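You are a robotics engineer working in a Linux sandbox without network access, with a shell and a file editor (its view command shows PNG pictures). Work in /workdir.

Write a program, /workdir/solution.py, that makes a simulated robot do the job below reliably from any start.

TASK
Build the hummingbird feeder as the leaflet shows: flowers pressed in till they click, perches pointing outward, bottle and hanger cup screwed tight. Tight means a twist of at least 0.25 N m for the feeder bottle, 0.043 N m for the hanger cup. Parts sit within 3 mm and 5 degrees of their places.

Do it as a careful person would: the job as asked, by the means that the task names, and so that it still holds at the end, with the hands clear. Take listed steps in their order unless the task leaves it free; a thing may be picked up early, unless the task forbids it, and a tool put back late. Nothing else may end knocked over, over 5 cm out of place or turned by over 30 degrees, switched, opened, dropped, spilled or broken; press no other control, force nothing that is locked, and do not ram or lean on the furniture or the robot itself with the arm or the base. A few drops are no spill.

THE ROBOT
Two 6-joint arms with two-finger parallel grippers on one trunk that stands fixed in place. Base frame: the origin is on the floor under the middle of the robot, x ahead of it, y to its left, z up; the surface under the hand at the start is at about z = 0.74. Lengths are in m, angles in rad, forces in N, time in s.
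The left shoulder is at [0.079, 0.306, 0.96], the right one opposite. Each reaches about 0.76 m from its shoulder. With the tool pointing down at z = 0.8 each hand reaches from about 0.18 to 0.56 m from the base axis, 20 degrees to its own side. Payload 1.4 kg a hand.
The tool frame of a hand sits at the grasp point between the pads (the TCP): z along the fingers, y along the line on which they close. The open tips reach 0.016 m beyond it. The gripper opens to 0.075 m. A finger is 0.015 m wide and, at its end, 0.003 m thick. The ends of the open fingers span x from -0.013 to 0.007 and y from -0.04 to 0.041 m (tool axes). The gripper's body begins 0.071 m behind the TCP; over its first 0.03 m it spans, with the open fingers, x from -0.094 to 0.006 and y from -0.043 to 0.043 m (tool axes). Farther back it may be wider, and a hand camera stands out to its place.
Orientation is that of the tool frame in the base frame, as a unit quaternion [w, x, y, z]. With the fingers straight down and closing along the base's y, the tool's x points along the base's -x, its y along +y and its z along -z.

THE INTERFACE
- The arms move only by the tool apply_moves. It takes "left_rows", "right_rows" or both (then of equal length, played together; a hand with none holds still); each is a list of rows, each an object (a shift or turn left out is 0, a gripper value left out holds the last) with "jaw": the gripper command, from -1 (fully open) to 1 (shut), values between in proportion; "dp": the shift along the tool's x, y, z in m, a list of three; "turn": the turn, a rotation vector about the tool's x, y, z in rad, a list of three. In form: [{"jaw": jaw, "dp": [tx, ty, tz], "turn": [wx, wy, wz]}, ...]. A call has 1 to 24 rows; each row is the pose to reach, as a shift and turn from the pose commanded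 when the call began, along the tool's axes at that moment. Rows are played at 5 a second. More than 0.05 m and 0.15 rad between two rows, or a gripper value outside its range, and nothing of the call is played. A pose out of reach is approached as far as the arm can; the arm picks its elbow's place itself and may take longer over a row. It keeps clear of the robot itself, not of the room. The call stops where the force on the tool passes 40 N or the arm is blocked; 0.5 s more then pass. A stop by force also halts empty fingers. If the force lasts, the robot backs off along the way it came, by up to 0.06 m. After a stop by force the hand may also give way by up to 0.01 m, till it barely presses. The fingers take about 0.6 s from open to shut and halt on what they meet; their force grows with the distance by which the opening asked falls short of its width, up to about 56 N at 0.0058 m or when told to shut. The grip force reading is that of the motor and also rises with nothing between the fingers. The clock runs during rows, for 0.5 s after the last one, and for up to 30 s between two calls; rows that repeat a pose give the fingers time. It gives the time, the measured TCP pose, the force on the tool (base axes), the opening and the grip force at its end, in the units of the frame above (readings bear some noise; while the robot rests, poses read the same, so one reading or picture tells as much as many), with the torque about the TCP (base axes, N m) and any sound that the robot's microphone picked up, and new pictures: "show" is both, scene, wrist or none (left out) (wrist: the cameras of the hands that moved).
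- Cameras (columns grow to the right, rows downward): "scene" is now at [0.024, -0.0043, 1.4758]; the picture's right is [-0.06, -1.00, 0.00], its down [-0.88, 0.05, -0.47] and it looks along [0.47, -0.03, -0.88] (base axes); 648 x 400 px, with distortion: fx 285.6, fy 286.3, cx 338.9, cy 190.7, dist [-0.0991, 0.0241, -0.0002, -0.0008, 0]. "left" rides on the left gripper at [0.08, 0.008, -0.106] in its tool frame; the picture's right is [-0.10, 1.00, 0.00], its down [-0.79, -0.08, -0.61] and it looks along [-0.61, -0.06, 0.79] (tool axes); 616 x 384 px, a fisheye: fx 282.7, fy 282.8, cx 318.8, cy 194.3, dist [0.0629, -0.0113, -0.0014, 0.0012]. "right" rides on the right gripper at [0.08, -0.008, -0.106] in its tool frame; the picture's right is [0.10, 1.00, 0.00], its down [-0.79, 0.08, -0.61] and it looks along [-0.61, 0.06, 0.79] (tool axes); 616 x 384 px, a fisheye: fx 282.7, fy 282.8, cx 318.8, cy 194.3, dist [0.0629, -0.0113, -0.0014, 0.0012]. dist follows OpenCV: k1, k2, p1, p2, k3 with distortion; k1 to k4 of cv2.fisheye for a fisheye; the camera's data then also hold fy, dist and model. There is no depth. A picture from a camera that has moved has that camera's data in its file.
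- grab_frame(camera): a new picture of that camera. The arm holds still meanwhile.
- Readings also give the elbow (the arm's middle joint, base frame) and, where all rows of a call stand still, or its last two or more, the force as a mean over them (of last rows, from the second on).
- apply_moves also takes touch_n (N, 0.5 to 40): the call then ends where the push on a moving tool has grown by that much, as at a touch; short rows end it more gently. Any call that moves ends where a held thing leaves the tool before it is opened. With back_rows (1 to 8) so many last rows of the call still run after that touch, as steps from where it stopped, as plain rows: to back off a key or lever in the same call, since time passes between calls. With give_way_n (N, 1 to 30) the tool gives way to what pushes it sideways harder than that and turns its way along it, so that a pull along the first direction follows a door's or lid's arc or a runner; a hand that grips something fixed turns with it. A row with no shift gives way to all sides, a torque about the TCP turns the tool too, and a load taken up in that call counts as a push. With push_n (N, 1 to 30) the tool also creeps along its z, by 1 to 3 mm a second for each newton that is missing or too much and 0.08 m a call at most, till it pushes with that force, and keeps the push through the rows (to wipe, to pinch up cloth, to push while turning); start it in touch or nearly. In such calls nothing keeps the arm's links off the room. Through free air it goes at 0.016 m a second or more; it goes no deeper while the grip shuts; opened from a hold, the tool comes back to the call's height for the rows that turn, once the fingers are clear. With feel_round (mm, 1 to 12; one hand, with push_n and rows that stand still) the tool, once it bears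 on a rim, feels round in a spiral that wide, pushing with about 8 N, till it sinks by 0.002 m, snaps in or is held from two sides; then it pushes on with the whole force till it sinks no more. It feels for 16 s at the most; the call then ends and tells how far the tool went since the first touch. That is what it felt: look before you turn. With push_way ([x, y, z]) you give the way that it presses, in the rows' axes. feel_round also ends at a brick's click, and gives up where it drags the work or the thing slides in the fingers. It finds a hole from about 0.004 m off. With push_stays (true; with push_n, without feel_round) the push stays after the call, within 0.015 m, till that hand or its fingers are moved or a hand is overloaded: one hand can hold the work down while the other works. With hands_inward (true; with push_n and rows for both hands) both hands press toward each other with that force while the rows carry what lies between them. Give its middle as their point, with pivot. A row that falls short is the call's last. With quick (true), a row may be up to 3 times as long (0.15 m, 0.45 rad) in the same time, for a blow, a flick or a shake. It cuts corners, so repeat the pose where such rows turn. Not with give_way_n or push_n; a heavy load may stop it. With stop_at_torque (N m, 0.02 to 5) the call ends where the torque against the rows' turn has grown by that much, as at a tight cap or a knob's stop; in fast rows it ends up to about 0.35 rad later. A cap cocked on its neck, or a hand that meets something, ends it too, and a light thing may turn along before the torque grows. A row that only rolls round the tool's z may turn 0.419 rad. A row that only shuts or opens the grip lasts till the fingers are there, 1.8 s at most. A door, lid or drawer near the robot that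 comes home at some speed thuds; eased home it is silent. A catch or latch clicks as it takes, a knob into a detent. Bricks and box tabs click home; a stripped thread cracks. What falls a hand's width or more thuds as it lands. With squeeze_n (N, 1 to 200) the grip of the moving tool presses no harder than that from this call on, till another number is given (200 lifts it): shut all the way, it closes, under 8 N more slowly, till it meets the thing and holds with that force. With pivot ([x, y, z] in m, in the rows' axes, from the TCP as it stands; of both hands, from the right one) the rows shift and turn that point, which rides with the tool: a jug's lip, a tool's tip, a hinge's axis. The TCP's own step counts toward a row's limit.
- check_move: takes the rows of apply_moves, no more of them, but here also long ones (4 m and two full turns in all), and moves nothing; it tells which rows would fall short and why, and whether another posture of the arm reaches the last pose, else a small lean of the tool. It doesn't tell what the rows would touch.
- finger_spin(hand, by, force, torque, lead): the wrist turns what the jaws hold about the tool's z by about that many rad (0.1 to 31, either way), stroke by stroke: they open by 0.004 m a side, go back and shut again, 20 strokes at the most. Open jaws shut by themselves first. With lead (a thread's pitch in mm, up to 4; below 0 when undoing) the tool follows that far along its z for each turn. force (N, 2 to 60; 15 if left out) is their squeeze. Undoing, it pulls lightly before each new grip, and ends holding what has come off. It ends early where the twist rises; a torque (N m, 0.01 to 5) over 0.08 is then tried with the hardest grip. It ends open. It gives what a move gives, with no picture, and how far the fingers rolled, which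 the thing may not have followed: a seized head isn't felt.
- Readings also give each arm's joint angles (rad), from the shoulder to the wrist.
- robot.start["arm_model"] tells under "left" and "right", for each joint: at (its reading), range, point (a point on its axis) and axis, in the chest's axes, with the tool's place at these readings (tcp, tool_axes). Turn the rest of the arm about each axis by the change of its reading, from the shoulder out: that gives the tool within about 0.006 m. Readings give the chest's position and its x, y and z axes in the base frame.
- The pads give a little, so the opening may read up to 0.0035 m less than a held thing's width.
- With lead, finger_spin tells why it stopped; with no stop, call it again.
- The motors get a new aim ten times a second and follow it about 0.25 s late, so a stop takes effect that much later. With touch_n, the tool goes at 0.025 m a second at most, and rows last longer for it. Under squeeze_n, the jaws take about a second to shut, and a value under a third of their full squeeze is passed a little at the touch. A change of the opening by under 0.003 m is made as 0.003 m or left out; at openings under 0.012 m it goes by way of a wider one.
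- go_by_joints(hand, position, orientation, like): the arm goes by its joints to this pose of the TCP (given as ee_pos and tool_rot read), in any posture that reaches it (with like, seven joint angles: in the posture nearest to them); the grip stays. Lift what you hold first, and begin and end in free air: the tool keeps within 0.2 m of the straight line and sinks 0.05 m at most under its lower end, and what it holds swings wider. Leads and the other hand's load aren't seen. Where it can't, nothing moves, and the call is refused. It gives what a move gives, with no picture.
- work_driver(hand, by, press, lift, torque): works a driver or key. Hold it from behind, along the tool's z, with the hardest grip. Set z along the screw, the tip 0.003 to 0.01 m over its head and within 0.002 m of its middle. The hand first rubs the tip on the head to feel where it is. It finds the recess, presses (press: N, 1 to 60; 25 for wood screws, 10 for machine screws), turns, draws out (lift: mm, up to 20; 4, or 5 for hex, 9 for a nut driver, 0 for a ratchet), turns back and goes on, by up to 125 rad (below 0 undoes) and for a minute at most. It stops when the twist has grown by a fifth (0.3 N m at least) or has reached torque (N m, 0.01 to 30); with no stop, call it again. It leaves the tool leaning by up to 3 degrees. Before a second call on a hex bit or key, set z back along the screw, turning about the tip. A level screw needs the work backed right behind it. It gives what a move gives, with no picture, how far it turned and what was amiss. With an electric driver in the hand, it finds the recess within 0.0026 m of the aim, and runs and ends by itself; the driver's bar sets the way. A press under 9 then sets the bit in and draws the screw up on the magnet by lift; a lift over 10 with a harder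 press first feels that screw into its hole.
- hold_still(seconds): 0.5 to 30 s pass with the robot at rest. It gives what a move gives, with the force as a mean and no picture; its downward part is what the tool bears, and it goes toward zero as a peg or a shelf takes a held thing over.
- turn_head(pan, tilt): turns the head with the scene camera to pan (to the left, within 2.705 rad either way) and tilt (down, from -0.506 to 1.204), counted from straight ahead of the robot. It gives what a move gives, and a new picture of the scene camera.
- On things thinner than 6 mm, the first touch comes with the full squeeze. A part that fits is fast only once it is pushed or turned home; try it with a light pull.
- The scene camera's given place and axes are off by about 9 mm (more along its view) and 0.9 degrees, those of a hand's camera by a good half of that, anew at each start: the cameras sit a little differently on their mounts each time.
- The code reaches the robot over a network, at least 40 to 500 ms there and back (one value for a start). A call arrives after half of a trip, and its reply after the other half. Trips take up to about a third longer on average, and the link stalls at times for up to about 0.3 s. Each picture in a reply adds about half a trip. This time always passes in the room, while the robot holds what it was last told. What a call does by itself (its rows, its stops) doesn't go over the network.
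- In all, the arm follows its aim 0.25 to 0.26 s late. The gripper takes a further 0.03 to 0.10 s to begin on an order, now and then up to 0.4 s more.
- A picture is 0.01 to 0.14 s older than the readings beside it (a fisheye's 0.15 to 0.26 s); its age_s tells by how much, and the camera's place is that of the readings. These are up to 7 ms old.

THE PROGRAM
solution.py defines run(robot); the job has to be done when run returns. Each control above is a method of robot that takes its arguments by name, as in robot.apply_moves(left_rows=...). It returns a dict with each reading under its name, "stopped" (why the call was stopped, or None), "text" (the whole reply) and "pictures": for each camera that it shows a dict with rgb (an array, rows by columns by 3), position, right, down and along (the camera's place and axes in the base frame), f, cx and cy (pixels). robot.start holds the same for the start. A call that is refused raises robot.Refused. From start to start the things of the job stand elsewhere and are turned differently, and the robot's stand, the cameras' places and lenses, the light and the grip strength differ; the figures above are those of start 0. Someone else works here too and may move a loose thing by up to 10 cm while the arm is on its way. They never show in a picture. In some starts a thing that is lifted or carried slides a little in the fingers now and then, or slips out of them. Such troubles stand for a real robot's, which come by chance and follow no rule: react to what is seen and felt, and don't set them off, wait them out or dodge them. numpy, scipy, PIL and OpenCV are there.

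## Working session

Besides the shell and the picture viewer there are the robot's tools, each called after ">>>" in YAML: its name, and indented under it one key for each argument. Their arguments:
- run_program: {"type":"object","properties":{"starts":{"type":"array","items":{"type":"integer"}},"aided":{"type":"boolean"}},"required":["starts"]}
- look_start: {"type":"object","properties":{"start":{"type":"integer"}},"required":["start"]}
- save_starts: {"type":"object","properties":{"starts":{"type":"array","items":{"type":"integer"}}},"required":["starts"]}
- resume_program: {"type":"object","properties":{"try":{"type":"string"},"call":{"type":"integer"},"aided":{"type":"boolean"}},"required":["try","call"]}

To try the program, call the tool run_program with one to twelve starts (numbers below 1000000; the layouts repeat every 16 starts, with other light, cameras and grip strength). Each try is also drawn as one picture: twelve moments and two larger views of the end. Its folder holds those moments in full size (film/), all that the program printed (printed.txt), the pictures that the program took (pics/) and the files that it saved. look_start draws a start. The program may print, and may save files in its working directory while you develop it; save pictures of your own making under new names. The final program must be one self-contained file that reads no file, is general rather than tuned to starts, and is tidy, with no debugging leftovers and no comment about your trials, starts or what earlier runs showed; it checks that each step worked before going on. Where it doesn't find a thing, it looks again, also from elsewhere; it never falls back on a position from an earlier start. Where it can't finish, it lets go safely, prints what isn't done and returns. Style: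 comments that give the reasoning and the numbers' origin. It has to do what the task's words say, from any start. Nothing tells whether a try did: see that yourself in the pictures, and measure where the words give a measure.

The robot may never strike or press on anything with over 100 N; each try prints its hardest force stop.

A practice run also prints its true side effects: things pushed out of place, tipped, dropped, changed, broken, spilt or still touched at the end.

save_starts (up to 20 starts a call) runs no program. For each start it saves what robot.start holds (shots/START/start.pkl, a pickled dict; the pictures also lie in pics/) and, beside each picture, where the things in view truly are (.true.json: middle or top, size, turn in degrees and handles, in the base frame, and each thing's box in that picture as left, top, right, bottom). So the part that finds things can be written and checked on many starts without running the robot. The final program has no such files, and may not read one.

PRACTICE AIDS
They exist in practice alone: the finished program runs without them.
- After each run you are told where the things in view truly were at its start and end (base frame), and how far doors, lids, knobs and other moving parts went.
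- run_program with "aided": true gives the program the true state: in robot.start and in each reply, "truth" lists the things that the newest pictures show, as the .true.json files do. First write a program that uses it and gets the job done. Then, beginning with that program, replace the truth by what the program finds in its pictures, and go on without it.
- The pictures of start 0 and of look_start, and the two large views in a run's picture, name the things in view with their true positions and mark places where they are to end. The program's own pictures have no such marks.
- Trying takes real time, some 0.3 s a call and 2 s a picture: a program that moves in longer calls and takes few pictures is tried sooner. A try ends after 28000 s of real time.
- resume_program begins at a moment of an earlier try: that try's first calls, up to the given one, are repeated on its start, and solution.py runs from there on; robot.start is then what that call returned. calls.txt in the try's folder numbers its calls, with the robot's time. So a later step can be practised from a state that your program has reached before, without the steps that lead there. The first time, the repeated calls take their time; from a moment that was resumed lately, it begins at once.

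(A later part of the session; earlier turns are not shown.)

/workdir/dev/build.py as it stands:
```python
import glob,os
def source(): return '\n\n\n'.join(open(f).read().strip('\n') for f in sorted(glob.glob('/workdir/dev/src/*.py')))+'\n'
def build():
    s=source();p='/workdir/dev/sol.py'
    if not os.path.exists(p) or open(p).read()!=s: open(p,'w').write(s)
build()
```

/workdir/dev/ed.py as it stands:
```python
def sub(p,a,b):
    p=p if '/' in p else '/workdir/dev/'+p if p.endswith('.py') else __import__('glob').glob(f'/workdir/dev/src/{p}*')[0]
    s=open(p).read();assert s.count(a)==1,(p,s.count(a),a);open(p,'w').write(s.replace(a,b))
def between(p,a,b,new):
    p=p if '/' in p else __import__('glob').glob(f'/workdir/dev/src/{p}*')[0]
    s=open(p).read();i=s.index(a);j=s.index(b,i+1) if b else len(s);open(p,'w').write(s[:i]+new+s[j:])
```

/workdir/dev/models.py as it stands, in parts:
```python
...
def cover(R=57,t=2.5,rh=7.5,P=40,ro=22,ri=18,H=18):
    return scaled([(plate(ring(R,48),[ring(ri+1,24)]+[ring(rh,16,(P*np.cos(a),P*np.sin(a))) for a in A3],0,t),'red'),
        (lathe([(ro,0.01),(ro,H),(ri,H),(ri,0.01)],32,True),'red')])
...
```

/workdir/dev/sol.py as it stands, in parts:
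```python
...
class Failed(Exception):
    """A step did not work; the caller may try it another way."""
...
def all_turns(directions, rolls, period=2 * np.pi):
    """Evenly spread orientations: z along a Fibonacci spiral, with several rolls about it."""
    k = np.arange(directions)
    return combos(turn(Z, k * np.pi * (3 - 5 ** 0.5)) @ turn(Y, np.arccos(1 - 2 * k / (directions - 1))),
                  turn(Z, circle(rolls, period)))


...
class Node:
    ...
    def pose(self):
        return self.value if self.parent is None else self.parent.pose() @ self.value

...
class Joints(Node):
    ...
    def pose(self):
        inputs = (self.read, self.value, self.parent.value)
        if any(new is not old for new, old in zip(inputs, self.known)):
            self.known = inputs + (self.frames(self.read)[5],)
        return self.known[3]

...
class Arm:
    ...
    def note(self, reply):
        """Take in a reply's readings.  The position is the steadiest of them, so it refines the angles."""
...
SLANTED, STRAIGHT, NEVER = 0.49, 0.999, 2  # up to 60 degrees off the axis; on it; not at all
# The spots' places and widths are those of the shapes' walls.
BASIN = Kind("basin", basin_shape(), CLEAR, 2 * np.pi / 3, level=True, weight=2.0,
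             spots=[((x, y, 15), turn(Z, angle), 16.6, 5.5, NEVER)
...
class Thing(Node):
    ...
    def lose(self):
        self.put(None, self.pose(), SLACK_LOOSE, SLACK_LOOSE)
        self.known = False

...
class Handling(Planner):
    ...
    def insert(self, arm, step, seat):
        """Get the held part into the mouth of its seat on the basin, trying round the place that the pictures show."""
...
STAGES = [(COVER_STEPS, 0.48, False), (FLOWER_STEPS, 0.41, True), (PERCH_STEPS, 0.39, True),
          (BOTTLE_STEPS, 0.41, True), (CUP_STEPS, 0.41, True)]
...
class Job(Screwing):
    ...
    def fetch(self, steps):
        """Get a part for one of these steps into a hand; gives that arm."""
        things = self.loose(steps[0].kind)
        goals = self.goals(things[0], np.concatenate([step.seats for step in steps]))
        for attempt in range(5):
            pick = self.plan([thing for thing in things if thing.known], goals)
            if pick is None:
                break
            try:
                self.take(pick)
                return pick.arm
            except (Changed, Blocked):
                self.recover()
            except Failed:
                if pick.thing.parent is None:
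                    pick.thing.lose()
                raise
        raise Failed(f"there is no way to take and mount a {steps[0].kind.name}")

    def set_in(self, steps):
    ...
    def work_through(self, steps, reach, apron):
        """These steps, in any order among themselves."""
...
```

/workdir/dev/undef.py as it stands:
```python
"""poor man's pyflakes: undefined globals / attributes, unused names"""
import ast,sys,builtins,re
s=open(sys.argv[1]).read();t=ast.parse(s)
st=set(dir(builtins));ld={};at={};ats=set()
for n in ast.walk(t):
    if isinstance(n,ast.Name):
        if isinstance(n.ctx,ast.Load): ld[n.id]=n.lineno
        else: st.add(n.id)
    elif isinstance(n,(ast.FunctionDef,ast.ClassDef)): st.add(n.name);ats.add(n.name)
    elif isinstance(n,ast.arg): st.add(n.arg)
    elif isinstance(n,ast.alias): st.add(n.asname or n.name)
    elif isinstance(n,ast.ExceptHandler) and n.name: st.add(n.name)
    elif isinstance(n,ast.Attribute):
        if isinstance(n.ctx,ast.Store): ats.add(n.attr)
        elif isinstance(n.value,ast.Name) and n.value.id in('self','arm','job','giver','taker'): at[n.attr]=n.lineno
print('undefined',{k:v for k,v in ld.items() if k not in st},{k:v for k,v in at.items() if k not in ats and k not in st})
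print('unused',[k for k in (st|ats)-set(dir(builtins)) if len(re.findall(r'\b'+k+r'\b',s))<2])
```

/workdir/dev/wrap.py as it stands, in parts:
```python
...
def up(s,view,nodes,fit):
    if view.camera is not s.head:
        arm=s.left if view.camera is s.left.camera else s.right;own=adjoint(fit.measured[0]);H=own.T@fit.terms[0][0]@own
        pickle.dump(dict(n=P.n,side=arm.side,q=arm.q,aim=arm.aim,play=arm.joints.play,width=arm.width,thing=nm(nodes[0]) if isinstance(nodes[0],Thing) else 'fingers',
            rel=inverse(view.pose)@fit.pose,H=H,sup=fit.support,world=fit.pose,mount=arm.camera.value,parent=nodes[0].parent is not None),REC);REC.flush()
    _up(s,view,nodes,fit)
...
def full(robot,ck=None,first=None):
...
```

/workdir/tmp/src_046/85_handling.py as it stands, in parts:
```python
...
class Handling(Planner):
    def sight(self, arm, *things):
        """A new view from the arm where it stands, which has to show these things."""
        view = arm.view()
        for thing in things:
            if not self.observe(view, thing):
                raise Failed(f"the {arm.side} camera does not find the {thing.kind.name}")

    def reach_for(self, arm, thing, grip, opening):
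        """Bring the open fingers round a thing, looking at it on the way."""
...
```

View /workdir/tmp/a.png

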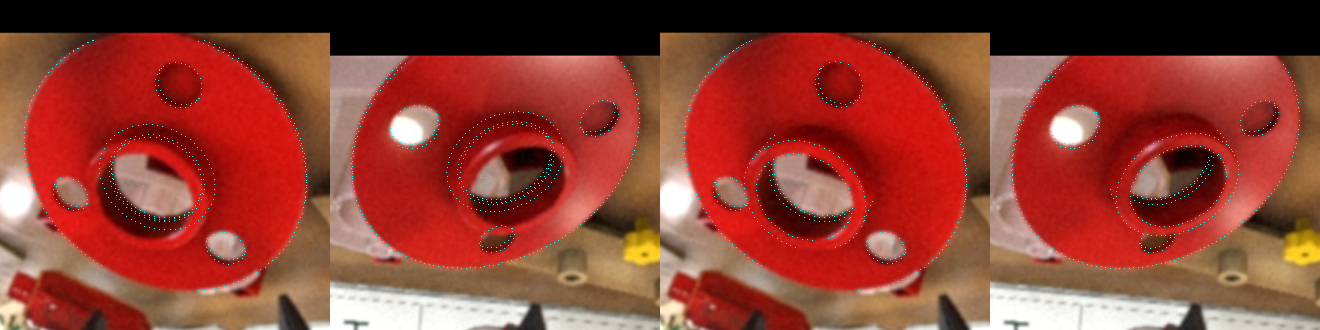

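```bash
cd /workdir/dev; grep -n "def all_turns" -A12 src/10*; grep -n "all_turns" src/*
```

```text
122:def all_turns(directions, rolls, period=2 * np.pi):
123-    """Evenly spread orientations: z along a Fibonacci spiral, with several rolls about it."""
124-    k = np.arange(directions)
125-    return combos(turn(Z, k * np.pi * (3 - 5 ** 0.5)) @ turn(Y, np.arccos(1 - 2 * k / (directions - 1))),
126-                  turn(Z, circle(rolls, period)))
127-
128-
src/10_frames.py:122:def all_turns(directions, rolls, period=2 * np.pi):
src/55_kinds.py:57:COVER = Kind("cover", cover_shape(), RED, 2 * np.pi / 3, all_turns(120, 4, 2 * np.pi / 3), level=True,
src/55_kinds.py:59:FLOWER = Kind("flower", flower_shape(), YELLOW, np.pi / 3, all_turns(100, 2, np.pi / 3),
src/55_kinds.py:62:PERCH = Kind("perch", perch_shape(), GREEN, 2 * np.pi, all_turns(150, 20),
src/55_kinds.py:66:BOTTLE = Kind("bottle", bottle_shape(), RED, 0, all_turns(500, 1), squeeze=45, weight=1.6, screwed=True,
src/55_kinds.py:71:CUP = Kind("hanger cup", cup_shape(), COPPER, np.pi, all_turns(180, 3, np.pi), squeeze=15, screwed=True,
src/80_plans.py:13:                  all_turns(70, 10))
```

```bash
cd /workdir/dev; python3 - <<'EOF'
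from ed import *
sub('55','''# The spots' places and widths are those of the shapes' walls.
''','''# The cover is only sought with its collar up, as it falls: its plate would match either way up.
COLLAR_UP = np.array([pose for pose in all_turns(240, 4, 2 * np.pi / 3) if pose[2, 2] > 0])
# The spots' places and widths are those of the shapes' walls.
''')
sub('55','all_turns(120, 4, 2 * np.pi / 3), level','COLLAR_UP, level')
sub('90','''                raise
        raise Failed(f"there is no way''','''                raise
        for thing in things:
            if thing.parent is None:  # perhaps it does not lie as it seemed to
                thing.lose()
        raise Failed(f"there is no way''')
EOF
python3 build.py; cd /workdir; cat > solution.py <<'EOF'
import sys; sys.path.insert(0,'/workdir/dev')
from wrap import *
import sol
def run(robot):
    def first(job):
        for arm in job.arms:
            arm.note(robot.start);arm.held=None;arm.aim=arm.q
        job.cover.lose()
        job.work_through(*STAGES[0])
        raise Failed('stop')
    full(robot,'/workdir/runs/058_start145/ck/161.pkl',first)
EOF
```

```text
(no output)
```

>>> resume_program:
  try: "057_start145"
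  call: 160

```text
start 145: the program ran to its end; ended at 378 s after 49 calls; force stops 0; side effects: none; picture: runs/060_start145/film.png
truly, at the start (base frame, m): feeder basin middle [0.469, -0.022, 0.76], turned 91.0 degrees; feeder cover middle [0.338, 0.165, 0.749], turned 26.0 degrees; feeder perch middle [0.54, -0.304, 0.754], turned -51.0 degrees; feeder perch middle [0.364, -0.39, 0.747], turned 105.0 degrees; feeder perch middle [0.495, -0.446, 0.754], turned -161.0 degrees; feeder flower middle [0.485, 0.329, 0.752], turned 28.0 degrees; feeder flower middle [0.302, 0.035, 0.752], turned -11.0 degrees; feeder flower middle [0.458, 0.178, 0.752], turned 105.0 degrees; feeder bottle middle [0.495, -0.15, 0.768], turned -173.0 degrees; hanger cup middle [0.391, -0.426, 0.767], turned 53.0 degrees; bottle rack middle [0.358, -0.231, 0.755], turned -103.0 degrees; perch board middle [0.505, -0.33, 0.755], turned -90.0 degrees; flower board middle [0.512, 0.223, 0.752], turned -101.0 degrees; water filter leaflet middle [0.681, -0.29, 0.873], turned 90.0 degrees; feeder leaflet middle [0.688, 0.159, 0.873], turned -90.0 degrees
truly, at the end (base frame, m): feeder basin middle [0.446, 0.042, 0.76], turned 89.0 degrees; feeder cover middle [0.437, 0.042, 0.775], turned 89.0 degrees; feeder perch middle [0.54, -0.304, 0.754], turned -51.0 degrees; feeder perch middle [0.364, -0.39, 0.747], turned 105.0 degrees; feeder perch middle [0.495, -0.446, 0.754], turned -161.0 degrees; feeder flower middle [0.485, 0.329, 0.752], turned 28.0 degrees; feeder flower middle [0.302, 0.035, 0.752], turned -11.0 degrees; feeder flower middle [0.458, 0.178, 0.752], turned 105.0 degrees; feeder bottle middle [0.495, -0.15, 0.768], turned -173.0 degrees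; hanger cup middle [0.391, -0.426, 0.767], turned 53.0 degrees; bottle rack middle [0.358, -0.231, 0.755], turned -103.0 degrees; new diaphragm middle [0.41, -0.73, 0.749], turned -90.0 degrees; perch board middle [0.505, -0.33, 0.755], turned -90.0 degrees; flower board middle [0.512, 0.223, 0.752], turned -101.0 degrees
Giving up stop
undone ['flower 1', 'flower 2', 'flower 3', 'perch 1', 'perch 2', 'perch 3', 'bottle', 'hanger cup'] real 78 cpu 14
```

```bash
cd /workdir; cat > solution.py <<'EOF'
import sys; sys.path.insert(0,'/workdir/dev')
from wrap import *
def run(robot): full(robot)
EOF
cd dev; python3 build.py; python3 undef.py sol.py; awk 'length>120' sol.py; cp -r src ../tmp/src_061; cp sol.py ../tmp/solution_061.py
```

```text
undefined {} {}
unused []
```

>>> run_program:
  starts: [142,146,148,149,150,151,152,153,154,155,156,157]

```text
start 142: the program ran to its end; ended at 1899 s after 1022 calls; force stops 0; side effects: none; picture: runs/061_start142/film.png
truly, at the start (base frame, m): feeder basin middle [0.408, -0.007, 0.76], turned -88.0 degrees; feeder cover middle [0.308, 0.24, 0.749], turned 69.0 degrees; feeder perch middle [0.238, -0.103, 0.747], turned 125.0 degrees; feeder perch middle [0.449, -0.125, 0.747], turned -2.0 degrees; feeder perch middle [0.458, -0.423, 0.747], turned -155.0 degrees; feeder flower middle [0.409, 0.377, 0.752], turned 148.0 degrees; feeder flower middle [0.241, -0.003, 0.752], turned -133.0 degrees; feeder flower middle [0.439, 0.102, 0.752], turned -146.0 degrees; feeder bottle middle [0.266, -0.303, 0.772], turned -95.0 degrees; hanger cup middle [0.341, -0.439, 0.763], turned -10.0 degrees; bottle rack middle [0.346, -0.202, 0.755], turned -90.0 degrees; perch board middle [0.455,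 -0.28, 0.755], turned -90.0 degrees; flower board middle [0.46, 0.24, 0.752], turned -90.0 degrees; water filter leaflet middle [0.631, -0.24, 0.873], turned 90.0 degrees; feeder leaflet middle [0.608, 0.202, 0.873], turned -89.0 degrees
truly, at the end (base frame, m): feeder basin middle [0.332, 0.034, 0.76], turned -86.0 degrees; feeder cover middle [0.34, 0.035, 0.775], turned 33.0 degrees; feeder perch middle [0.376, 0.107, 0.761], turned 64.0 degrees; feeder perch middle [0.385, -0.033, 0.761], turned -56.0 degrees; feeder perch middle [0.259, 0.029, 0.761], turned -176.0 degrees; feeder flower middle [0.3, 0.031, 0.772], turned 95.0 degrees; feeder flower middle [0.362, 0.001, 0.772], turned -86.0 degrees; feeder flower middle [0.358, 0.07, 0.772], turned 34.0 degrees; feeder bottle middle [0.34, 0.034, 0.837], turned -132.0 degrees; hanger cup middle [0.34, 0.034, 0.929], turned 68.0 degrees; new diaphragm middle [0.36, -0.68, 0.749], turned -90.0 degrees; perch board middle [0.455, -0.28, 0.755], turned -90.0 degrees; bottle rack middle [0.346, -0.202, 0.755], turned -90.0 degrees; flower board middle [0.46, 0.24, 0.752], turned -90.0 degrees
undone [] real 2561 cpu 236

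start 146: the program ran to its end; ended at 1864 s after 989 calls; force stops 0; side effects: none; picture: runs/061_start146/film.png
truly, at the start (base frame, m): feeder basin middle [0.584, -0.005, 0.76], turned 0.0 degrees; feeder cover middle [0.437, 0.076, 0.749], turned -97.0 degrees; feeder perch middle [0.62, -0.194, 0.751], turned 97.0 degrees; feeder perch middle [0.632, -0.33, 0.763], turned 62.0 degrees; feeder perch middle [0.413, -0.431, 0.747], turned -140.0 degrees; feeder flower middle [0.482, 0.232, 0.752], turned 18.0 degrees; feeder flower middle [0.559, 0.227, 0.752], turned 167.0 degrees; feeder flower middle [0.42, -0.042, 0.752], turned 5.0 degrees; feeder bottle middle [0.428, -0.244, 0.775], turned 72.0 degrees; hanger cup middle [0.448, -0.095, 0.763], turned 179.0 degrees; bottle rack middle [0.451, -0.247, 0.755], turned -104.0 degrees; perch board middle [0.618, -0.313, 0.755], turned -89.0 degrees; flower board middle [0.602, 0.247, 0.752], turned -101.0 degrees; water filter leaflet middle [0.781, -0.24, 0.873], turned 90.0 degrees
truly, at the end (base frame, m): feeder basin middle [0.446, 0.064, 0.76], turned -45.0 degrees; feeder cover middle [0.452, 0.07, 0.775], turned -165.0 degrees; feeder perch middle [0.395, 0.012, 0.761], turned -135.0 degrees; feeder perch middle [0.531, 0.049, 0.761], turned -15.0 degrees; feeder perch middle [0.431, 0.148, 0.761], turned 105.0 degrees; feeder flower middle [0.442, 0.109, 0.772], turned -105.0 degrees; feeder flower middle [0.424, 0.042, 0.772], turned 15.0 degrees; feeder flower middle [0.491, 0.059, 0.772], turned -46.0 degrees; feeder bottle middle [0.452, 0.07, 0.837], turned -20.0 degrees; hanger cup middle [0.452, 0.07, 0.929], turned -18.0 degrees; bottle rack middle [0.451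, -0.247, 0.755], turned -104.0 degrees; new diaphragm middle [0.51, -0.68, 0.749], turned -90.0 degrees
Trying again: no hand can mount the perch as it is held.
Trying again: no hand can mount the perch as it is held.
undone [] real 2463 cpu 165

start 148: the program ran to its end; ended at 1992 s after 1109 calls; force stops 0; side effects: none; picture: runs/061_start148/film.png
truly, at the start (base frame, m): feeder basin middle [0.46, -0.032, 0.76], turned -166.0 degrees; feeder cover middle [0.457, 0.195, 0.749], turned 37.0 degrees; feeder perch middle [0.566, -0.297, 0.751], turned -167.0 degrees; feeder perch middle [0.626, -0.204, 0.751], turned -91.0 degrees; feeder perch middle [0.526, -0.394, 0.747], turned 23.0 degrees; feeder flower middle [0.653, 0.291, 0.752], turned 4.0 degrees; feeder flower middle [0.601, 0.245, 0.76], turned 149.0 degrees; feeder flower middle [0.576, 0.31, 0.752], turned -147.0 degrees; feeder bottle middle [0.394, -0.251, 0.768], turned -122.0 degrees; hanger cup middle [0.549, -0.143, 0.767], turned -135.0 degrees; bottle rack middle [0.48, -0.26, 0.755], turned -90.0 degrees; perch board middle [0.605, -0.33, 0.755], turned -90.0 degrees; flower board middle [0.61, 0.19, 0.752], turned -90.0 degrees
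truly, at the end (base frame, m): feeder basin middle [0.439, 0.168, 0.76], turned 164.0 degrees; feeder cover middle [0.436, 0.16, 0.775], turned -76.0 degrees; feeder perch middle [0.358, 0.139, 0.761], turned -166.0 degrees; feeder perch middle [0.493, 0.102, 0.761], turned -46.0 degrees; feeder perch middle [0.458, 0.238, 0.761], turned 75.0 degrees; feeder flower middle [0.447, 0.198, 0.772], turned 105.0 degrees; feeder flower middle [0.398, 0.15, 0.772], turned 103.0 degrees; feeder flower middle [0.464, 0.131, 0.772], turned 166.0 degrees; feeder bottle middle [0.436, 0.16, 0.837], turned 126.0 degrees; hanger cup middle [0.436, 0.16, 0.929], turned -19.0 degrees; bottle rack middle [0.48, -0.26, 0.755], turned -90.0 degrees; new diaphragm middle [0.51, -0.73, 0.749], turned -90.0 degrees; perch board middle [0.605, -0.33, 0.755], turned -90.0 degrees
Trying again: no hand can mount the flower as it is held.
Trying again: no hand can mount the perch as it is held.
Trying again: no hand can mount the perch as it is held.
undone [] real 2586 cpu 234

start 149: the program ran to its end; ended at 2164 s after 1131 calls; force stops 0; side effects: none; picture: runs/061_start149/film.png
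truly, at the start (base frame, m): feeder basin middle [0.417, -0.17, 0.76], turned -90.0 degrees; feeder cover middle [0.274, 0.066, 0.749], turned 124.0 degrees; feeder perch middle [0.44, -0.293, 0.75], turned -40.0 degrees; feeder perch middle [0.389, -0.544, 0.747], turned 87.0 degrees; feeder perch middle [0.485, -0.41, 0.751], turned 160.0 degrees; feeder flower middle [0.274, -0.065, 0.752], turned -139.0 degrees; feeder flower middle [0.498, 0.204, 0.752], turned -34.0 degrees; feeder flower middle [0.386, 0.08, 0.752], turned 31.0 degrees; feeder bottle middle [0.29, -0.201, 0.768], turned 42.0 degrees; hanger cup middle [0.261, -0.406, 0.763], turned -107.0 degrees; bottle rack middle [0.33, -0.36, 0.755], turned -90.0 degrees; perch board middle [0.455, -0.43, 0.755], turned -90.0 degrees; flower board middle [0.465, 0.119, 0.752], turned -85.0 degrees; water filter leaflet middle [0.631, -0.39, 0.873], turned 90.0 degrees; feeder leaflet middle [0.629, 0.05, 0.873], turned -90.0 degrees
truly, at the end (base frame, m): feeder basin middle [0.417, -0.199, 0.76], turned -100.0 degrees; feeder cover middle [0.425, -0.201, 0.775], turned 19.0 degrees; feeder perch middle [0.453, -0.277, 0.761], turned -70.0 degrees; feeder perch middle [0.346, -0.186, 0.761], turned 170.0 degrees; feeder perch middle [0.478, -0.139, 0.761], turned 50.0 degrees; feeder flower middle [0.451, -0.17, 0.772], turned -40.0 degrees; feeder flower middle [0.386, -0.194, 0.772], turned -100.0 degrees; feeder flower middle [0.439, -0.239, 0.772], turned -99.0 degrees; feeder bottle middle [0.425, -0.201, 0.837], turned 143.0 degrees; hanger cup middle [0.425, -0.201, 0.929], turned -159.0 degrees; bottle rack middle [0.33, -0.36, 0.755], turned -90.0 degrees; perch board middle [0.454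, -0.43, 0.755], turned -90.0 degrees; water filter leaflet middle [0.631, -0.39, 0.873], turned 90.0 degrees; new diaphragm middle [0.36, -0.83, 0.749], turned -90.0 degrees
Trying again: there is no way to take and mount a flower.
Trying again: there is no way to take and mount a flower.
Trying again: the flower is not where it was.
undone [] real 2694 cpu 243

start 150: the program ran to its end; ended at 1504 s after 764 calls; force stops 0; side effects: none; picture: runs/061_start150/film.png
truly, at the start (base frame, m): feeder basin middle [0.417, -0.07, 0.76], turned -90.0 degrees; feeder cover middle [0.316, 0.143, 0.749], turned 62.0 degrees; feeder perch middle [0.454, -0.2, 0.751], turned -142.0 degrees; feeder perch middle [0.456, -0.342, 0.765], turned 160.0 degrees; feeder perch middle [0.478, -0.528, 0.747], turned -85.0 degrees; feeder flower middle [0.44, 0.029, 0.752], turned 78.0 degrees; feeder flower middle [0.489, 0.104, 0.752], turned 53.0 degrees; feeder flower middle [0.246, 0.035, 0.752], turned -37.0 degrees; feeder bottle middle [0.242, -0.003, 0.768], turned -73.0 degrees; hanger cup middle [0.32, -0.42, 0.763], turned -170.0 degrees; bottle rack middle [0.33, -0.26, 0.755], turned -90.0 degrees; perch board middle [0.455, -0.33, 0.755], turned -90.0 degrees; flower board middle [0.462, 0.191, 0.752], turned -94.0 degrees; water filter leaflet middle [0.631, -0.29, 0.873], turned 90.0 degrees; feeder leaflet middle [0.637, 0.153, 0.873], turned -92.0 degrees
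truly, at the end (base frame, m): 
Trying again: the left arm stopped: stopped in row 8 (left hand): the held thing left the tool; the commanded pose is now the measured one.
Trying again: the left fingers have not closed on the flower.
Trying again: there is no way to take and mount a flower.
Trying again: there is no way to take and mount a flower.
Trying again: there is no way to take and mount a flower.
Trying again: there is no way to take and mount a flower.
Trying again: there is no way to take and mount a flower.
Trying again: there is no way to take and mount a flower.
Trying again: there is no way to take and mount a flower.
Trying again: there is no way to take and mount a flower.
Trying again: there is no way to take and mount a flower.
Trying again: there is no way to take and mount a flower.
Trying again: there is no way to take and mount a flower.
Trying again: there is no way to take and mount a flower.
Giving up there is no way to take and mount a flower
undone ['flower 3', 'perch 1', 'perch 2', 'perch 3', 'bottle', 'hanger cup'] real 1724 cpu 282

start 151: the program ran to its end; ended at 1690 s after 898 calls; force stops 0; side effects: none; picture: runs/061_start151/film.png
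truly, at the start (base frame, m): feeder basin middle [0.475, 0.03, 0.76], turned -91.0 degrees; feeder cover middle [0.402, 0.311, 0.749], turned -42.0 degrees; feeder perch middle [0.551, -0.126, 0.755], turned 151.0 degrees; feeder perch middle [0.551, -0.259, 0.755], turned 124.0 degrees; feeder perch middle [0.554, -0.395, 0.747], turned -71.0 degrees; feeder flower middle [0.468, 0.187, 0.752], turned 139.0 degrees; feeder flower middle [0.514, 0.364, 0.752], turned 28.0 degrees; feeder flower middle [0.408, 0.132, 0.752], turned -102.0 degrees; feeder bottle middle [0.345, -0.261, 0.768], turned 66.0 degrees; hanger cup middle [0.429, -0.304, 0.763], turned 86.0 degrees; bottle rack middle [0.43, -0.16, 0.755], turned -90.0 degrees; flower board middle [0.56, 0.29, 0.752], turned -90.0 degrees; new diaphragm middle [0.46, -0.63, 0.749], turned -90.0 degrees; feeder leaflet middle [0.729, 0.25, 0.873], turned -90.0 degrees
truly, at the end (base frame, m): feeder basin middle [0.378, 0.043, 0.76], turned -180.0 degrees; feeder cover middle [0.377, 0.035, 0.775], turned -179.0 degrees; feeder perch middle [0.376, 0.116, 0.761], turned 92.0 degrees; feeder perch middle [0.308, -0.006, 0.761], turned -150.0 degrees; feeder perch middle [0.448, -0.005, 0.761], turned -29.0 degrees; feeder flower middle [0.343, 0.015, 0.772], turned -179.0 degrees; feeder flower middle [0.412, 0.015, 0.772], turned 1.0 degrees; feeder flower middle [0.377, 0.075, 0.772], turned 121.0 degrees; feeder bottle middle [0.378, 0.035, 0.837], turned -127.0 degrees; hanger cup middle [0.378, 0.035, 0.929], turned 148.0 degrees; new diaphragm middle [0.46, -0.63, 0.749], turned -90.0 degrees; flower board middle [0.56, 0.29, 0.752], turned -90.0 degrees; bottle rack middle [0.43, -0.16, 0.755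], turned -90.0 degrees
Trying again: no hand can mount the perch as it is held.
undone [] real 2269 cpu 179

start 152: the program ran to its end; ended at 1559 s after 951 calls; force stops 0; side effects: none; picture: runs/061_start152/film.png
truly, at the start (base frame, m): feeder basin middle [0.36, 0.009, 0.76], turned -95.0 degrees; feeder cover middle [0.265, 0.178, 0.749], turned -83.0 degrees; feeder perch middle [0.396, -0.25, 0.763], turned -15.0 degrees; feeder perch middle [0.255, -0.398, 0.747], turned 49.0 degrees; feeder perch middle [0.387, -0.17, 0.763], turned -13.0 degrees; feeder flower middle [0.283, 0.27, 0.752], turned 92.0 degrees; feeder flower middle [0.336, 0.201, 0.752], turned 170.0 degrees; feeder flower middle [0.187, 0.082, 0.752], turned 134.0 degrees; feeder bottle middle [0.184, -0.175, 0.768], turned -1.0 degrees; hanger cup middle [0.259, -0.213, 0.771], turned 122.0 degrees; bottle rack middle [0.25, -0.21, 0.755], turned -100.0 degrees; perch board middle [0.404, -0.266, 0.755], turned -78.0 degrees; flower board middle [0.385, 0.239, 0.752], turned -95.0 degrees; water filter leaflet middle [0.581, -0.24, 0.873], turned 90.0 degrees; feeder leaflet middle [0.564, 0.2, 0.873], turned -92.0 degrees
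truly, at the end (base frame, m): feeder basin middle [0.346, -0.01, 0.76], turned -171.0 degrees; feeder cover middle [0.348, -0.018, 0.775], turned 69.0 degrees; feeder perch middle [0.396, -0.25, 0.763], turned -15.0 degrees; feeder perch middle [0.255, -0.398, 0.747], turned 49.0 degrees; feeder perch middle [0.387, -0.17, 0.763], turned -13.0 degrees; feeder flower middle [0.314, 0.267, 0.749], turned -23.0 degrees; feeder flower middle [0.341, 0.021, 0.772], turned 68.0 degrees; feeder flower middle [0.317, -0.044, 0.772], turned 10.0 degrees; feeder bottle middle [0.184, -0.175, 0.768], turned -1.0 degrees; hanger cup middle [0.259, -0.213, 0.771], turned 122.0 degrees; new diaphragm middle [0.31, -0.68, 0.749], turned -90.0 degrees; perch board middle [0.404, -0.266, 0.755], turned -78.0 degrees; bottle rack middle [0.25, -0.21, 0.755], turned -100.0 degrees; flower board middle [0.385, 0.239, 0.752], turned -95.0 degrees; valve leaflet middle [0.579, -0.68, 0.873], turned -90.0 degrees; water filter leaflet middle [0.581, -0.24, 0.873], turned 90.0 degrees
Trying again: the left fingers have not closed on the flower.
Trying again: the left hand does not get to the flower.
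Trying again: the left hand does not get to the flower.
Trying again: the left hand does not get to the flower.
Trying again: the left hand does not get to the flower.
Trying again: the left hand does not get to the flower.
Trying again: the left hand does not get to the flower.
Trying again: the left hand does not get to the flower.
Trying again: the left hand does not get to the flower.
Trying again: the left hand does not get to the flower.
Trying again: the left hand does not get to the flower.
Trying again: the left hand does not get to the flower.
Trying again: the left hand does not get to the flower.
Giving up the left hand does not get to the flower
undone ['flower 2', 'perch 1', 'perch 2', 'perch 3', 'bottle', 'hanger cup'] real 1703 cpu 175

start 153: the program ran to its end; ended at 1638 s after 823 calls; force stops 0; side effects: none; picture: runs/061_start153/film.png
truly, at the start (base frame, m): feeder basin middle [0.386, -0.122, 0.76], turned -94.0 degrees; feeder cover middle [0.27, 0.07, 0.749], turned 42.0 degrees; feeder perch middle [0.406, -0.259, 0.755], turned -153.0 degrees; feeder perch middle [0.335, -0.535, 0.747], turned 109.0 degrees; feeder perch middle [0.345, -0.477, 0.747], turned 19.0 degrees; feeder flower middle [0.408, 0.286, 0.752], turned -65.0 degrees; feeder flower middle [0.45, 0.173, 0.752], turned 149.0 degrees; feeder flower middle [0.252, -0.15, 0.752], turned -127.0 degrees; feeder bottle middle [0.214, -0.242, 0.773], turned -100.0 degrees; hanger cup middle [0.235, -0.461, 0.763], turned -76.0 degrees; bottle rack middle [0.28, -0.31, 0.755], turned -90.0 degrees; flower board middle [0.41, 0.14, 0.752], turned -90.0 degrees; perch board middle [0.405, -0.362, 0.755], turned -88.0 degrees; feeder leaflet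 middle [0.589, 0.1, 0.873], turned -89.0 degrees; water filter leaflet middle [0.581, -0.34, 0.873], turned 90.0 degrees
truly, at the end (base frame, m): feeder basin middle [0.383, -0.122, 0.76], turned -135.0 degrees; feeder cover middle [0.389, -0.127, 0.775], turned -135.0 degrees; feeder perch middle [0.369, -0.206, 0.761], turned -104.0 degrees; feeder perch middle [0.331, -0.071, 0.761], turned 135.0 degrees; feeder perch middle [0.467, -0.106, 0.761], turned 15.0 degrees; feeder flower middle [0.361, -0.1, 0.772], turned -14.0 degrees; feeder flower middle [0.379, -0.166, 0.772], turned 46.0 degrees; feeder flower middle [0.428, -0.117, 0.772], turned 165.0 degrees; feeder bottle middle [0.389, -0.128, 0.837], turned 152.0 degrees; hanger cup middle [0.389, -0.128, 0.929], turned -72.0 degrees; bottle rack middle [0.28, -0.31, 0.755], turned -90.0 degrees; perch board middle [0.405, -0.362, 0.755], turned -88.0 degrees; water filter leaflet middle [0.581, -0.34, 0.873], turned 90.0 degrees; new diaphragm middle [0.31, -0.78, 0.749], turned -90.0 degrees; flower board middle [0.41, 0.14, 0.752], turned -90.0 degrees
undone [] real 2198 cpu 185

start 154: the program ran to its end; ended at 1521 s after 854 calls; force stops 0; side effects: none; picture: runs/061_start154/film.png
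truly, at the start (base frame, m): feeder basin middle [0.429, -0.064, 0.76], turned -89.0 degrees; feeder cover middle [0.309, 0.177, 0.749], turned -150.0 degrees; feeder perch middle [0.285, -0.237, 0.747], turned -117.0 degrees; feeder perch middle [0.568, -0.313, 0.753], turned 108.0 degrees; feeder perch middle [0.383, -0.503, 0.747], turned -34.0 degrees; feeder flower middle [0.509, 0.04, 0.752], turned -125.0 degrees; feeder flower middle [0.42, 0.263, 0.752], turned -95.0 degrees; feeder flower middle [0.334, -0.084, 0.752], turned -4.0 degrees; feeder bottle middle [0.362, -0.308, 0.776], turned 89.0 degrees; hanger cup middle [0.331, -0.369, 0.771], turned -132.0 degrees; bottle rack middle [0.37, -0.303, 0.755], turned -105.0 degrees; perch board middle [0.505, -0.33, 0.755], turned -90.0 degrees; flower board middle [0.51, 0.19, 0.752], turned -90.0 degrees; water filter leaflet middle [0.681, -0.29, 0.873], turned 90.0 degrees; feeder leaflet middle [0.685, 0.15, 0.873], turned -89.0 degrees
truly, at the end (base frame, m): feeder basin middle [0.359, 0.015, 0.76], turned -129.0 degrees; feeder cover middle [0.366, 0.01, 0.775], turned -130.0 degrees; feeder perch middle [0.441, 0.039, 0.761], turned 21.0 degrees; feeder perch middle [0.302, 0.061, 0.761], turned 141.0 degrees; feeder perch middle [0.352, -0.07, 0.761], turned -100.0 degrees; feeder flower middle [0.334, 0.035, 0.772], turned 111.0 degrees; feeder flower middle [0.359, -0.03, 0.772], turned 171.0 degrees; feeder flower middle [0.403, 0.024, 0.772], turned 111.0 degrees; feeder bottle middle [0.365, 0.01, 0.837], turned 11.0 degrees; hanger cup middle [0.365, 0.01, 0.929], turned 139.0 degrees; bottle rack middle [0.37, -0.302, 0.755], turned -105.0 degrees; perch board middle [0.505, -0.33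, 0.755], turned -90.0 degrees; new diaphragm middle [0.41, -0.73, 0.749], turned -90.0 degrees; flower board middle [0.51, 0.19, 0.752], turned -90.0 degrees
Trying again: no hand can mount the perch as it is held.
undone [] real 2095 cpu 165

start 155: the program ran to its end; ended at 1779 s after 930 calls; force stops 0; side effects: none; picture: runs/061_start155/film.png
truly, at the start (base frame, m): feeder basin middle [0.425, 0.039, 0.76], turned -79.0 degrees; feeder cover middle [0.338, 0.229, 0.749], turned 70.0 degrees; feeder perch middle [0.464, -0.422, 0.747], turned -174.0 degrees; feeder perch middle [0.42, -0.168, 0.765], turned 72.0 degrees; feeder perch middle [0.231, -0.102, 0.747], turned 139.0 degrees; feeder flower middle [0.365, 0.338, 0.752], turned 27.0 degrees; feeder flower middle [0.307, 0.109, 0.752], turned 20.0 degrees; feeder flower middle [0.276, 0.053, 0.752], turned 66.0 degrees; feeder bottle middle [0.252, -0.2, 0.768], turned -107.0 degrees; hanger cup middle [0.296, -0.292, 0.763], turned -121.0 degrees; bottle rack middle [0.33, -0.16, 0.755], turned -90.0 degrees; perch board middle [0.454, -0.233, 0.755], turned -89.0 degrees; water filter leaflet middle [0.631, -0.19, 0.873], turned 90.0 degrees; flower board middle [0.46, 0.29, 0.752], turned -90.0 degrees; feeder leaflet middle [0.638, 0.257, 0.873], turned -90.0 degrees
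truly, at the end (base frame, m): feeder basin middle [0.352, 0.058, 0.76], turned -127.0 degrees; feeder cover middle [0.359, 0.053, 0.775], turned -7.0 degrees; feeder perch middle [0.294, 0.102, 0.761], turned 143.0 degrees; feeder perch middle [0.349, -0.027, 0.761], turned -97.0 degrees; feeder perch middle [0.434, 0.085, 0.761], turned 23.0 degrees; feeder flower middle [0.396, 0.069, 0.772], turned 82.0 degrees; feeder flower middle [0.327, 0.077, 0.772], turned -8.0 degrees; feeder flower middle [0.354, 0.014, 0.772], turned -6.0 degrees; feeder bottle middle [0.359, 0.053, 0.837], turned -15.0 degrees; hanger cup middle [0.359, 0.053, 0.929], turned -66.0 degrees; new diaphragm middle [0.36, -0.63, 0.749], turned -90.0 degrees; flower board middle [0.46, 0.29, 0.752], turned -90.0 degrees; perch board middle [0.454, -0.233, 0.755], turned -89.0 degrees; bottle rack middle [0.33, -0.16, 0.755], turned -90.0 degrees; valve leaflet middle [0.629, -0.63, 0.873], turned -90.0 degrees; valve bonnet middle [0.41, -0.85, 0.832], turned -90.0 degrees
Trying again: the left arm stopped: out of reach.
undone [] real 2358 cpu 174

start 156: the program ran to its end; ended at 1600 s after 962 calls; force stops 0; side effects: none; picture: runs/061_start156/film.png
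truly, at the start (base frame, m): feeder basin middle [0.584, -0.025, 0.76], turned -93.0 degrees; feeder cover middle [0.49, 0.142, 0.749], turned -96.0 degrees; feeder perch middle [0.431, -0.034, 0.747], turned -175.0 degrees; feeder perch middle [0.644, -0.4, 0.757], turned 80.0 degrees; feeder perch middle [0.461, -0.42, 0.747], turned -9.0 degrees; feeder flower middle [0.387, 0.056, 0.752], turned -141.0 degrees; feeder flower middle [0.49, 0.253, 0.752], turned -15.0 degrees; feeder flower middle [0.541, 0.249, 0.752], turned -65.0 degrees; feeder bottle middle [0.383, -0.2, 0.768], turned -79.0 degrees; hanger cup middle [0.513, -0.279, 0.771], turned 106.0 degrees; new diaphragm middle [0.51, -0.68, 0.749], turned -90.0 degrees; bottle rack middle [0.475, -0.243, 0.755], turned -76.0 degrees
truly, at the end (base frame, m): feeder basin middle [0.432, 0.176, 0.76], turned -175.0 degrees; feeder cover middle [0.433, 0.168, 0.775], turned -175.0 degrees; feeder perch middle [0.425, 0.249, 0.761], turned 95.0 degrees; feeder perch middle [0.367, 0.121, 0.761], turned -145.0 degrees; feeder perch middle [0.507, 0.135, 0.761], turned -25.0 degrees; feeder flower middle [0.401, 0.145, 0.772], turned 66.0 degrees; feeder flower middle [0.429, 0.208, 0.772], turned -54.0 degrees; feeder flower middle [0.47, 0.151, 0.772], turned -175.0 degrees; feeder bottle middle [0.433, 0.168, 0.837], turned 72.0 degrees; hanger cup middle [0.433, 0.168, 0.929], turned -6.0 degrees; bottle rack middle [0.476, -0.245, 0.755], turned -76.0 degrees; new diaphragm middle [0.51, -0.68, 0.749], turned -90.0 degrees
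Trying again: no hand can mount the perch as it is held.
Trying again: the right arm stopped: stopped in row 14 (right hand): the held thing left the tool; the commanded pose is now the measured one.
undone [] real 2244 cpu 215

start 157: the program ran to its end; ended at 1702 s after 869 calls; force stops 0; side effects: none; picture: runs/061_start157/film.png
truly, at the start (base frame, m): feeder basin middle [0.502, -0.01, 0.76], turned 66.0 degrees; feeder cover middle [0.423, 0.231, 0.749], turned 110.0 degrees; feeder perch middle [0.571, -0.207, 0.759], turned -179.0 degrees; feeder perch middle [0.507, -0.164, 0.751], turned -27.0 degrees; feeder perch middle [0.527, -0.427, 0.747], turned 0.0 degrees; feeder flower middle [0.6, 0.213, 0.752], turned 142.0 degrees; feeder flower middle [0.521, 0.371, 0.752], turned 150.0 degrees; feeder flower middle [0.529, 0.13, 0.752], turned -28.0 degrees; feeder bottle middle [0.353, -0.377, 0.768], turned -139.0 degrees; hanger cup middle [0.361, -0.263, 0.771], turned 173.0 degrees; bottle rack middle [0.397, -0.231, 0.755], turned -98.0 degrees; perch board middle [0.542, -0.275, 0.755], turned -87.0 degrees; flower board middle [0.56, 0.256, 0.752], turned -92.0 degrees
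truly, at the end (base frame, m): feeder basin middle [0.384, 0.057, 0.76], turned 13.0 degrees; feeder cover middle [0.382, 0.065, 0.775], turned 13.0 degrees; feeder perch middle [0.305, 0.089, 0.761], turned 163.0 degrees; feeder perch middle [0.4, -0.014, 0.761], turned -77.0 degrees; feeder perch middle [0.442, 0.121, 0.761], turned 43.0 degrees; feeder flower middle [0.344, 0.077, 0.772], turned -169.0 degrees; feeder flower middle [0.412, 0.092, 0.772], turned 72.0 degrees; feeder flower middle [0.391, 0.026, 0.772], turned 14.0 degrees; feeder bottle middle [0.382, 0.065, 0.837], turned 179.0 degrees; hanger cup middle [0.382, 0.065, 0.929], turned 134.0 degrees; bottle rack middle [0.397, -0.231, 0.755], turned -98.0 degrees; new diaphragm middle [0.46, -0.68, 0.749], turned -90.0 degrees; perch board middle [0.542, -0.275, 0.755], turned -87.0 degrees; flower board middle [0.56, 0.256, 0.752], turned -92.0 degrees
undone [] real 2300 cpu 164
```

```bash
cd /workdir/dev; cat win.sh; grep -n "FAILED\|IDENT\|>grasp\|mounted" ../runs/061_start152/log.txt | sed -n '14,48p' | cut -d: -f2- | cut -c1-190
```

```text
#!/bin/bash
# win.sh RUN from to [pattern to drop]
awk -F'[][]' -v a=$2 -v b=$3 '$2>=a && $2<=b' /workdir/runs/$1/log.txt | grep -v -E "${4:-settle . ok|obs . .* ok|sup 0.00 n 0|<fetch|<mount|<plan $|>work|CHECKPOINT held|<watch|<press|<turn_down|<sweep}" | cut -c1-${W:-170}
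[159] IDENT at [ 0.243 -0.212] -> bottleB(245.4 -214.6 -1.1 | yaw -100.8 tilt 0.1) [0.73 0.73 0.73 0.73 0.72 0.7 ] 6.9s
[159] >grasp left cover (265.6 173.7 0.1 | yaw 65.3 tilt 0.0) k63 w47 at [-0.   0.  23.8] z [ 0.  0. -1.] open 63 tilt 0 c 1.5
[198] CHECKPOINT mounted cover t=373 cpu=73
[204] >grasp right basin (365.3 1.9 0.8 | yaw -65.9 tilt 0.1) k3 w17 at [68.   0.  24.3] z [ 0.  0. -1.] open 33 tilt 0 c 5.6
[219] >grasp left flower8 (285.3 265.0 -0.5 | yaw 61.6 tilt 2.3) k24 w23 at [-0.   0.  30.3] z [ 0.  0. -1.] open 39 tilt 2 c 1.5
[233] FAILED the flower is not where it was
[235] >grasp left flower8 (313.2 234.8 -1.9 | yaw 12.4 tilt 17.8) k72 w23 at [-0.  -0.  30.3] z [ 0.  0. -1.] open 39 tilt 18 c 1.5
[239] FAILED the flower is not where it was
[241] >grasp left flower8 (317.5 234.6 -1.5 | yaw -9.4 tilt 18.1) k72 w23 at [-0.  -0.  30.3] z [ 0.  0. -1.] open 39 tilt 18 c 0.3
[250] FAILED the left fingers have not closed on the flower
[295] IDENT at [0.323 0.259] -> flower8(308.7 254.7 3.1 | yaw 100.4 tilt 59.6) [0.84 0.84 0.83 0.83 0.83 0.83] 1.0s
[295] >grasp right flower4 (185.0 77.9 -0.9 | yaw 162.3 tilt 4.3) k21 w23 at [-5.15  0.   28.92] z [ 0.5    0.    -0.866] open 39 tilt 28 c 2.4
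[420] CHECKPOINT mounted flower 1 t=705 cpu=104
[420] >grasp left flower6 (337.2 194.4 24.6 | yaw 79.0 tilt 179.5) k171 w7 at [-6.001 -3.465 -1.93 ] z [0.612 0.354 0.707] open 23 tilt 45 c 2.4
[482] CHECKPOINT mounted flower 3 t=797 cpu=115
[482] >grasp left flower8 (308.7 255.0 3.2 | yaw 100.4 tilt 59.6) k396 w25 at [-8.92  5.15 20.  ] z [ 0.866 -0.5   -0.   ] open 41 tilt 34 c 2.4
[500] FAILED the left hand does not get to the flower
[521] IDENT at [0.323 0.262] -> flower8(308.7 255.7 3.2 | yaw 12.1 tilt 58.2) [0.86 0.86 0.86 0.82 0.82 0.82] 1.3s
[521] >grasp left flower8 (308.7 255.7 3.2 | yaw 12.1 tilt 58.2) k277 w25 at [-8.92 -5.15 20.  ] z [0.866 0.5   0.   ] open 41 tilt 36 c 2.2
[535] FAILED the left hand does not get to the flower
[556] IDENT at [0.323 0.262] -> flower8(309.0 255.7 3.3 | yaw 13.6 tilt 57.2) [0.87 0.87 0.87 0.82 0.82 0.82] 1.6s
[556] >grasp left flower8 (309.0 255.7 3.3 | yaw 13.6 tilt 57.2) k277 w25 at [-8.92 -5.15 20.  ] z [0.866 0.5   0.   ] open 41 tilt 37 c 5.1
[570] FAILED the left hand does not get to the flower
[591] IDENT at [0.323 0.262] -> flower8(308.7 255.3 3.5 | yaw 99.6 tilt 57.7) [0.86 0.81 0.81 0.81 0.8  0.8 ] 3.9s
[593] >grasp right basin (344.7 -20.4 0.6 | yaw -67.7 tilt 0.2) k3 w17 at [68.   0.  24.3] z [ 0.  0. -1.] open 33 tilt 0 c 5.7
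[609] >grasp left flower8 (308.7 255.4 3.5 | yaw 99.7 tilt 57.7) k396 w25 at [-8.92  5.15 20.  ] z [ 0.866 -0.5   -0.   ] open 41 tilt 36 c 5.1
[627] FAILED the left hand does not get to the flower
[648] IDENT at [0.323 0.262] -> flower8(309.0 255.7 2.8 | yaw 99.1 tilt 57.5) [0.85 0.85 0.85 0.82 0.82 0.82] 2.8s
[648] >grasp left flower8 (309.0 255.7 2.8 | yaw 99.1 tilt 57.5) k396 w25 at [-8.92  5.15 20.  ] z [ 0.866 -0.5   -0.   ] open 41 tilt 36 c 8.3
[663] FAILED the left hand does not get to the flower
[683] IDENT at [0.323 0.262] -> flower8(308.4 255.4 3.7 | yaw 100.4 tilt 59.1) [0.84 0.83 0.83 0.83 0.83 0.83] 1.3s
[683] >grasp left flower8 (308.4 255.4 3.7 | yaw 100.4 tilt 59.1) k396 w25 at [-8.92  5.15 20.  ] z [ 0.866 -0.5   -0.   ] open 41 tilt 35 c 11.1
[697] FAILED the left hand does not get to the flower
[717] IDENT at [0.32  0.262] -> flower8(308.5 255.5 3.3 | yaw 100.8 tilt 59.7) [0.83 0.82 0.82 0.82 0.81 0.81] 1.4s
[717] >grasp left basin (364.2 37.0 0.2 | yaw -67.7 tilt 0.1) k3 w17 at [68.   0.  24.3] z [ 0.  0. -1.] open 33 tilt 0 c 5.5
```

```bash
cd /workdir/dev; grep -n "FAILED\|IDENT\|>grasp\|mounted" ../runs/061_start150/log.txt | sed -n '14,44p' | cut -d: -f2- | cut -c1-190; tail -14 ../runs/061_start150/log.txt | cut -c1-120
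```

```text
[154] >grasp right cover (319.9 131.4 0.3 | yaw 89.9 tilt 0.1) k123 w47 at [-0.  -0.  23.8] z [ 0.  0. -1.] open 63 tilt 0 c 1.5
[186] CHECKPOINT mounted cover t=368 cpu=68
[192] >grasp right basin (419.8 -86.5 0.6 | yaw -62.4 tilt 0.1) k3 w17 at [68.   0.  24.3] z [ 0.  0. -1.] open 33 tilt 0 c 5.8
[209] >grasp left flower8 (439.4 13.6 -0.4 | yaw -14.4 tilt 0.4) k72 w23 at [-0.  -0.  30.3] z [ 0.  0. -1.] open 39 tilt 0 c 1.5
[242] CHECKPOINT mounted flower 2 t=460 cpu=76
[242] >grasp right flower4 (243.9 25.3 24.0 | yaw 110.1 tilt 176.1) k183 w7 at [ 2.197  1.268 -4.466] z [-0.224 -0.129  0.966] open 16 tilt 9 c 7.0
[254] FAILED the flower is not where it was
[257] >grasp left flower6 (482.5 93.3 12.0 | yaw 49.9 tilt 89.4) k239 w7 at [-3.465  6.001 -1.93 ] z [ 0.354 -0.612  0.707] open 23 tilt 54 c 7.3
[267] FAILED the flower is not where it was
[270] >grasp left flower6 (494.0 78.1 10.7 | yaw 80.5 tilt 91.9) k403 w25 at [-6.307  3.642 12.717] z [ 0.612 -0.354  0.707] open 41 tilt 43 c 2.8
[274] FAILED the flower is not where it was
[276] >grasp left flower6 (482.7 94.0 14.7 | yaw 75.9 tilt 96.2) k405 w25 at [-4.46   2.575 11.08 ] z [ 0.433 -0.25   0.866] open 41 tilt 49 c 3.1
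[289] FAILED the left arm stopped: stopped in row 8 (left hand): the held thing left the tool; the commanded pose is now the measured one
[321] IDENT at [0.523 0.085] -> flower6(526.0 81.9 23.7 | yaw 90.8 tilt 177.9) [0.89 0.89 0.89 0.89 0.89 0.89] 1.7s
[321] >grasp left flower6 (526.0 81.9 23.7 | yaw 90.8 tilt 177.9) k211 w7 at [-0.   -6.93 -1.93] z [0.    0.707 0.707] open 23 tilt 47 c 3.2
[332] FAILED the left fingers have not closed on the flower
[365] IDENT at [0.532 0.088] -> flower6(536.1 82.6 23.5 | yaw -17.7 tilt 179.0) [0.88 0.87 0.87 0.87 0.86 0.86] 1.3s
[365] >grasp left bottle (309.8 10.5 29.9 | yaw -162.5 tilt 91.1) k26 w55 at [ 4.8  0.  42. ] z [-1.  0. -0.] open 71 tilt 1 c 1.6
[393] IDENT at [0.355 0.106] -> bottle(370.8 63.4 27.9 | yaw -70.9 tilt 88.9) [0.58 0.56 0.53 0.52 0.49 0.48] 7.3s
[393] >grasp left flower4 (245.5 23.2 27.1 | yaw 170.3 tilt 178.0) k220 w7 at [ 0.     4.9   -3.487] z [-0.    -0.5    0.866] open 23 tilt 28 c 2.0
[398] FAILED the flower is not where it was
[400] >grasp left flower4 (242.1 31.4 23.2 | yaw 114.3 tilt 179.6) k180 w7 at [ 4.244  2.45  -3.487] z [-0.433 -0.25   0.866] open 23 tilt 30 c 0.4
[456] CHECKPOINT mounted flower 1 t=896 cpu=186
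[456] FAILED there is no way to take and mount a flower
[476] IDENT at [0.532 0.088] -> flower6(535.7 82.8 23.5 | yaw 103.3 tilt 179.0) [0.91 0.9  0.9  0.9  0.9  0.9 ] 2.3s
[476] FAILED there is no way to take and mount a flower
[500] IDENT at [0.532 0.085] -> flower6(536.0 82.7 23.6 | yaw -78.8 tilt 179.1) [0.89 0.88 0.88 0.88 0.88 0.88] 1.5s
[500] FAILED there is no way to take and mount a flower
[524] IDENT at [0.532 0.085] -> flower6(535.4 82.6 23.6 | yaw 102.7 tilt 178.8) [0.89 0.89 0.89 0.89 0.89 0.89] 2.2s
[527] >grasp right basin (362.8 -66.1 1.4 | yaw -36.8 tilt 0.2) k26 w17 at [-34.    58.89  24.3 ] z [-0.  0. -1.] open 33 tilt 0 c 5.5
[543] FAILED there is no way to take and mount a flower
[760] >take_aim right lag [ -8.  -9.   4.  -4. -11.  -6.] F [ 0.9 -0.6  1.1]
   basin (341.4 -48.6 0.6 | yaw -110.5 tilt 0.1) mid [ 0.338 -0.056  0.76 ]
   cover (341.0 -48.4 26.8 | yaw 9.4 tilt 0.2) mid [ 0.341 -0.048  0.776]
   bottle (370.4 63.6 27.9 | yaw -70.9 tilt 88.9) mid [0.346 0.133 0.769]
   cup (333.4 -424.7 23.8 | yaw 102.3 tilt 90.0) mid [ 0.305 -0.429  0.764]
   flower4 (327.4 -86.0 20.5 | yaw -50.1 tilt 0.0) mid [ 0.327 -0.086  0.772]
   perch5 (466.2 -209.2 2.9 | yaw -143.5 tilt 34.0) mid [ 0.446 -0.216  0.751]
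   flower6 unknown
   perch7 (456.3 -363.1 7.8 | yaw 158.4 tilt 1.4) mid [ 0.442 -0.357  0.765]
   flower8 (380.9 -41.9 20.5 | yaw -81.5 tilt 0.6) mid [ 0.381 -0.042  0.772]
   perch9 (456.1 -520.6 1.6 | yaw -86.6 tilt 35.6) mid [ 0.457 -0.542  0.747]
   flowerB (467.9 174.7 0.0 | yaw 84.0 tilt 0.0) mid [0.468 0.175 0.752]
   perchB (441.9 -348.1 -0.9 | yaw -92.2 tilt 0.1) mid [ 0.442 -0.348  0.753]
   bottleB (318.8 -269.7 -0.1 | yaw -92.1 tilt 0.0) mid [ 0.319 -0.27   0.755]
```

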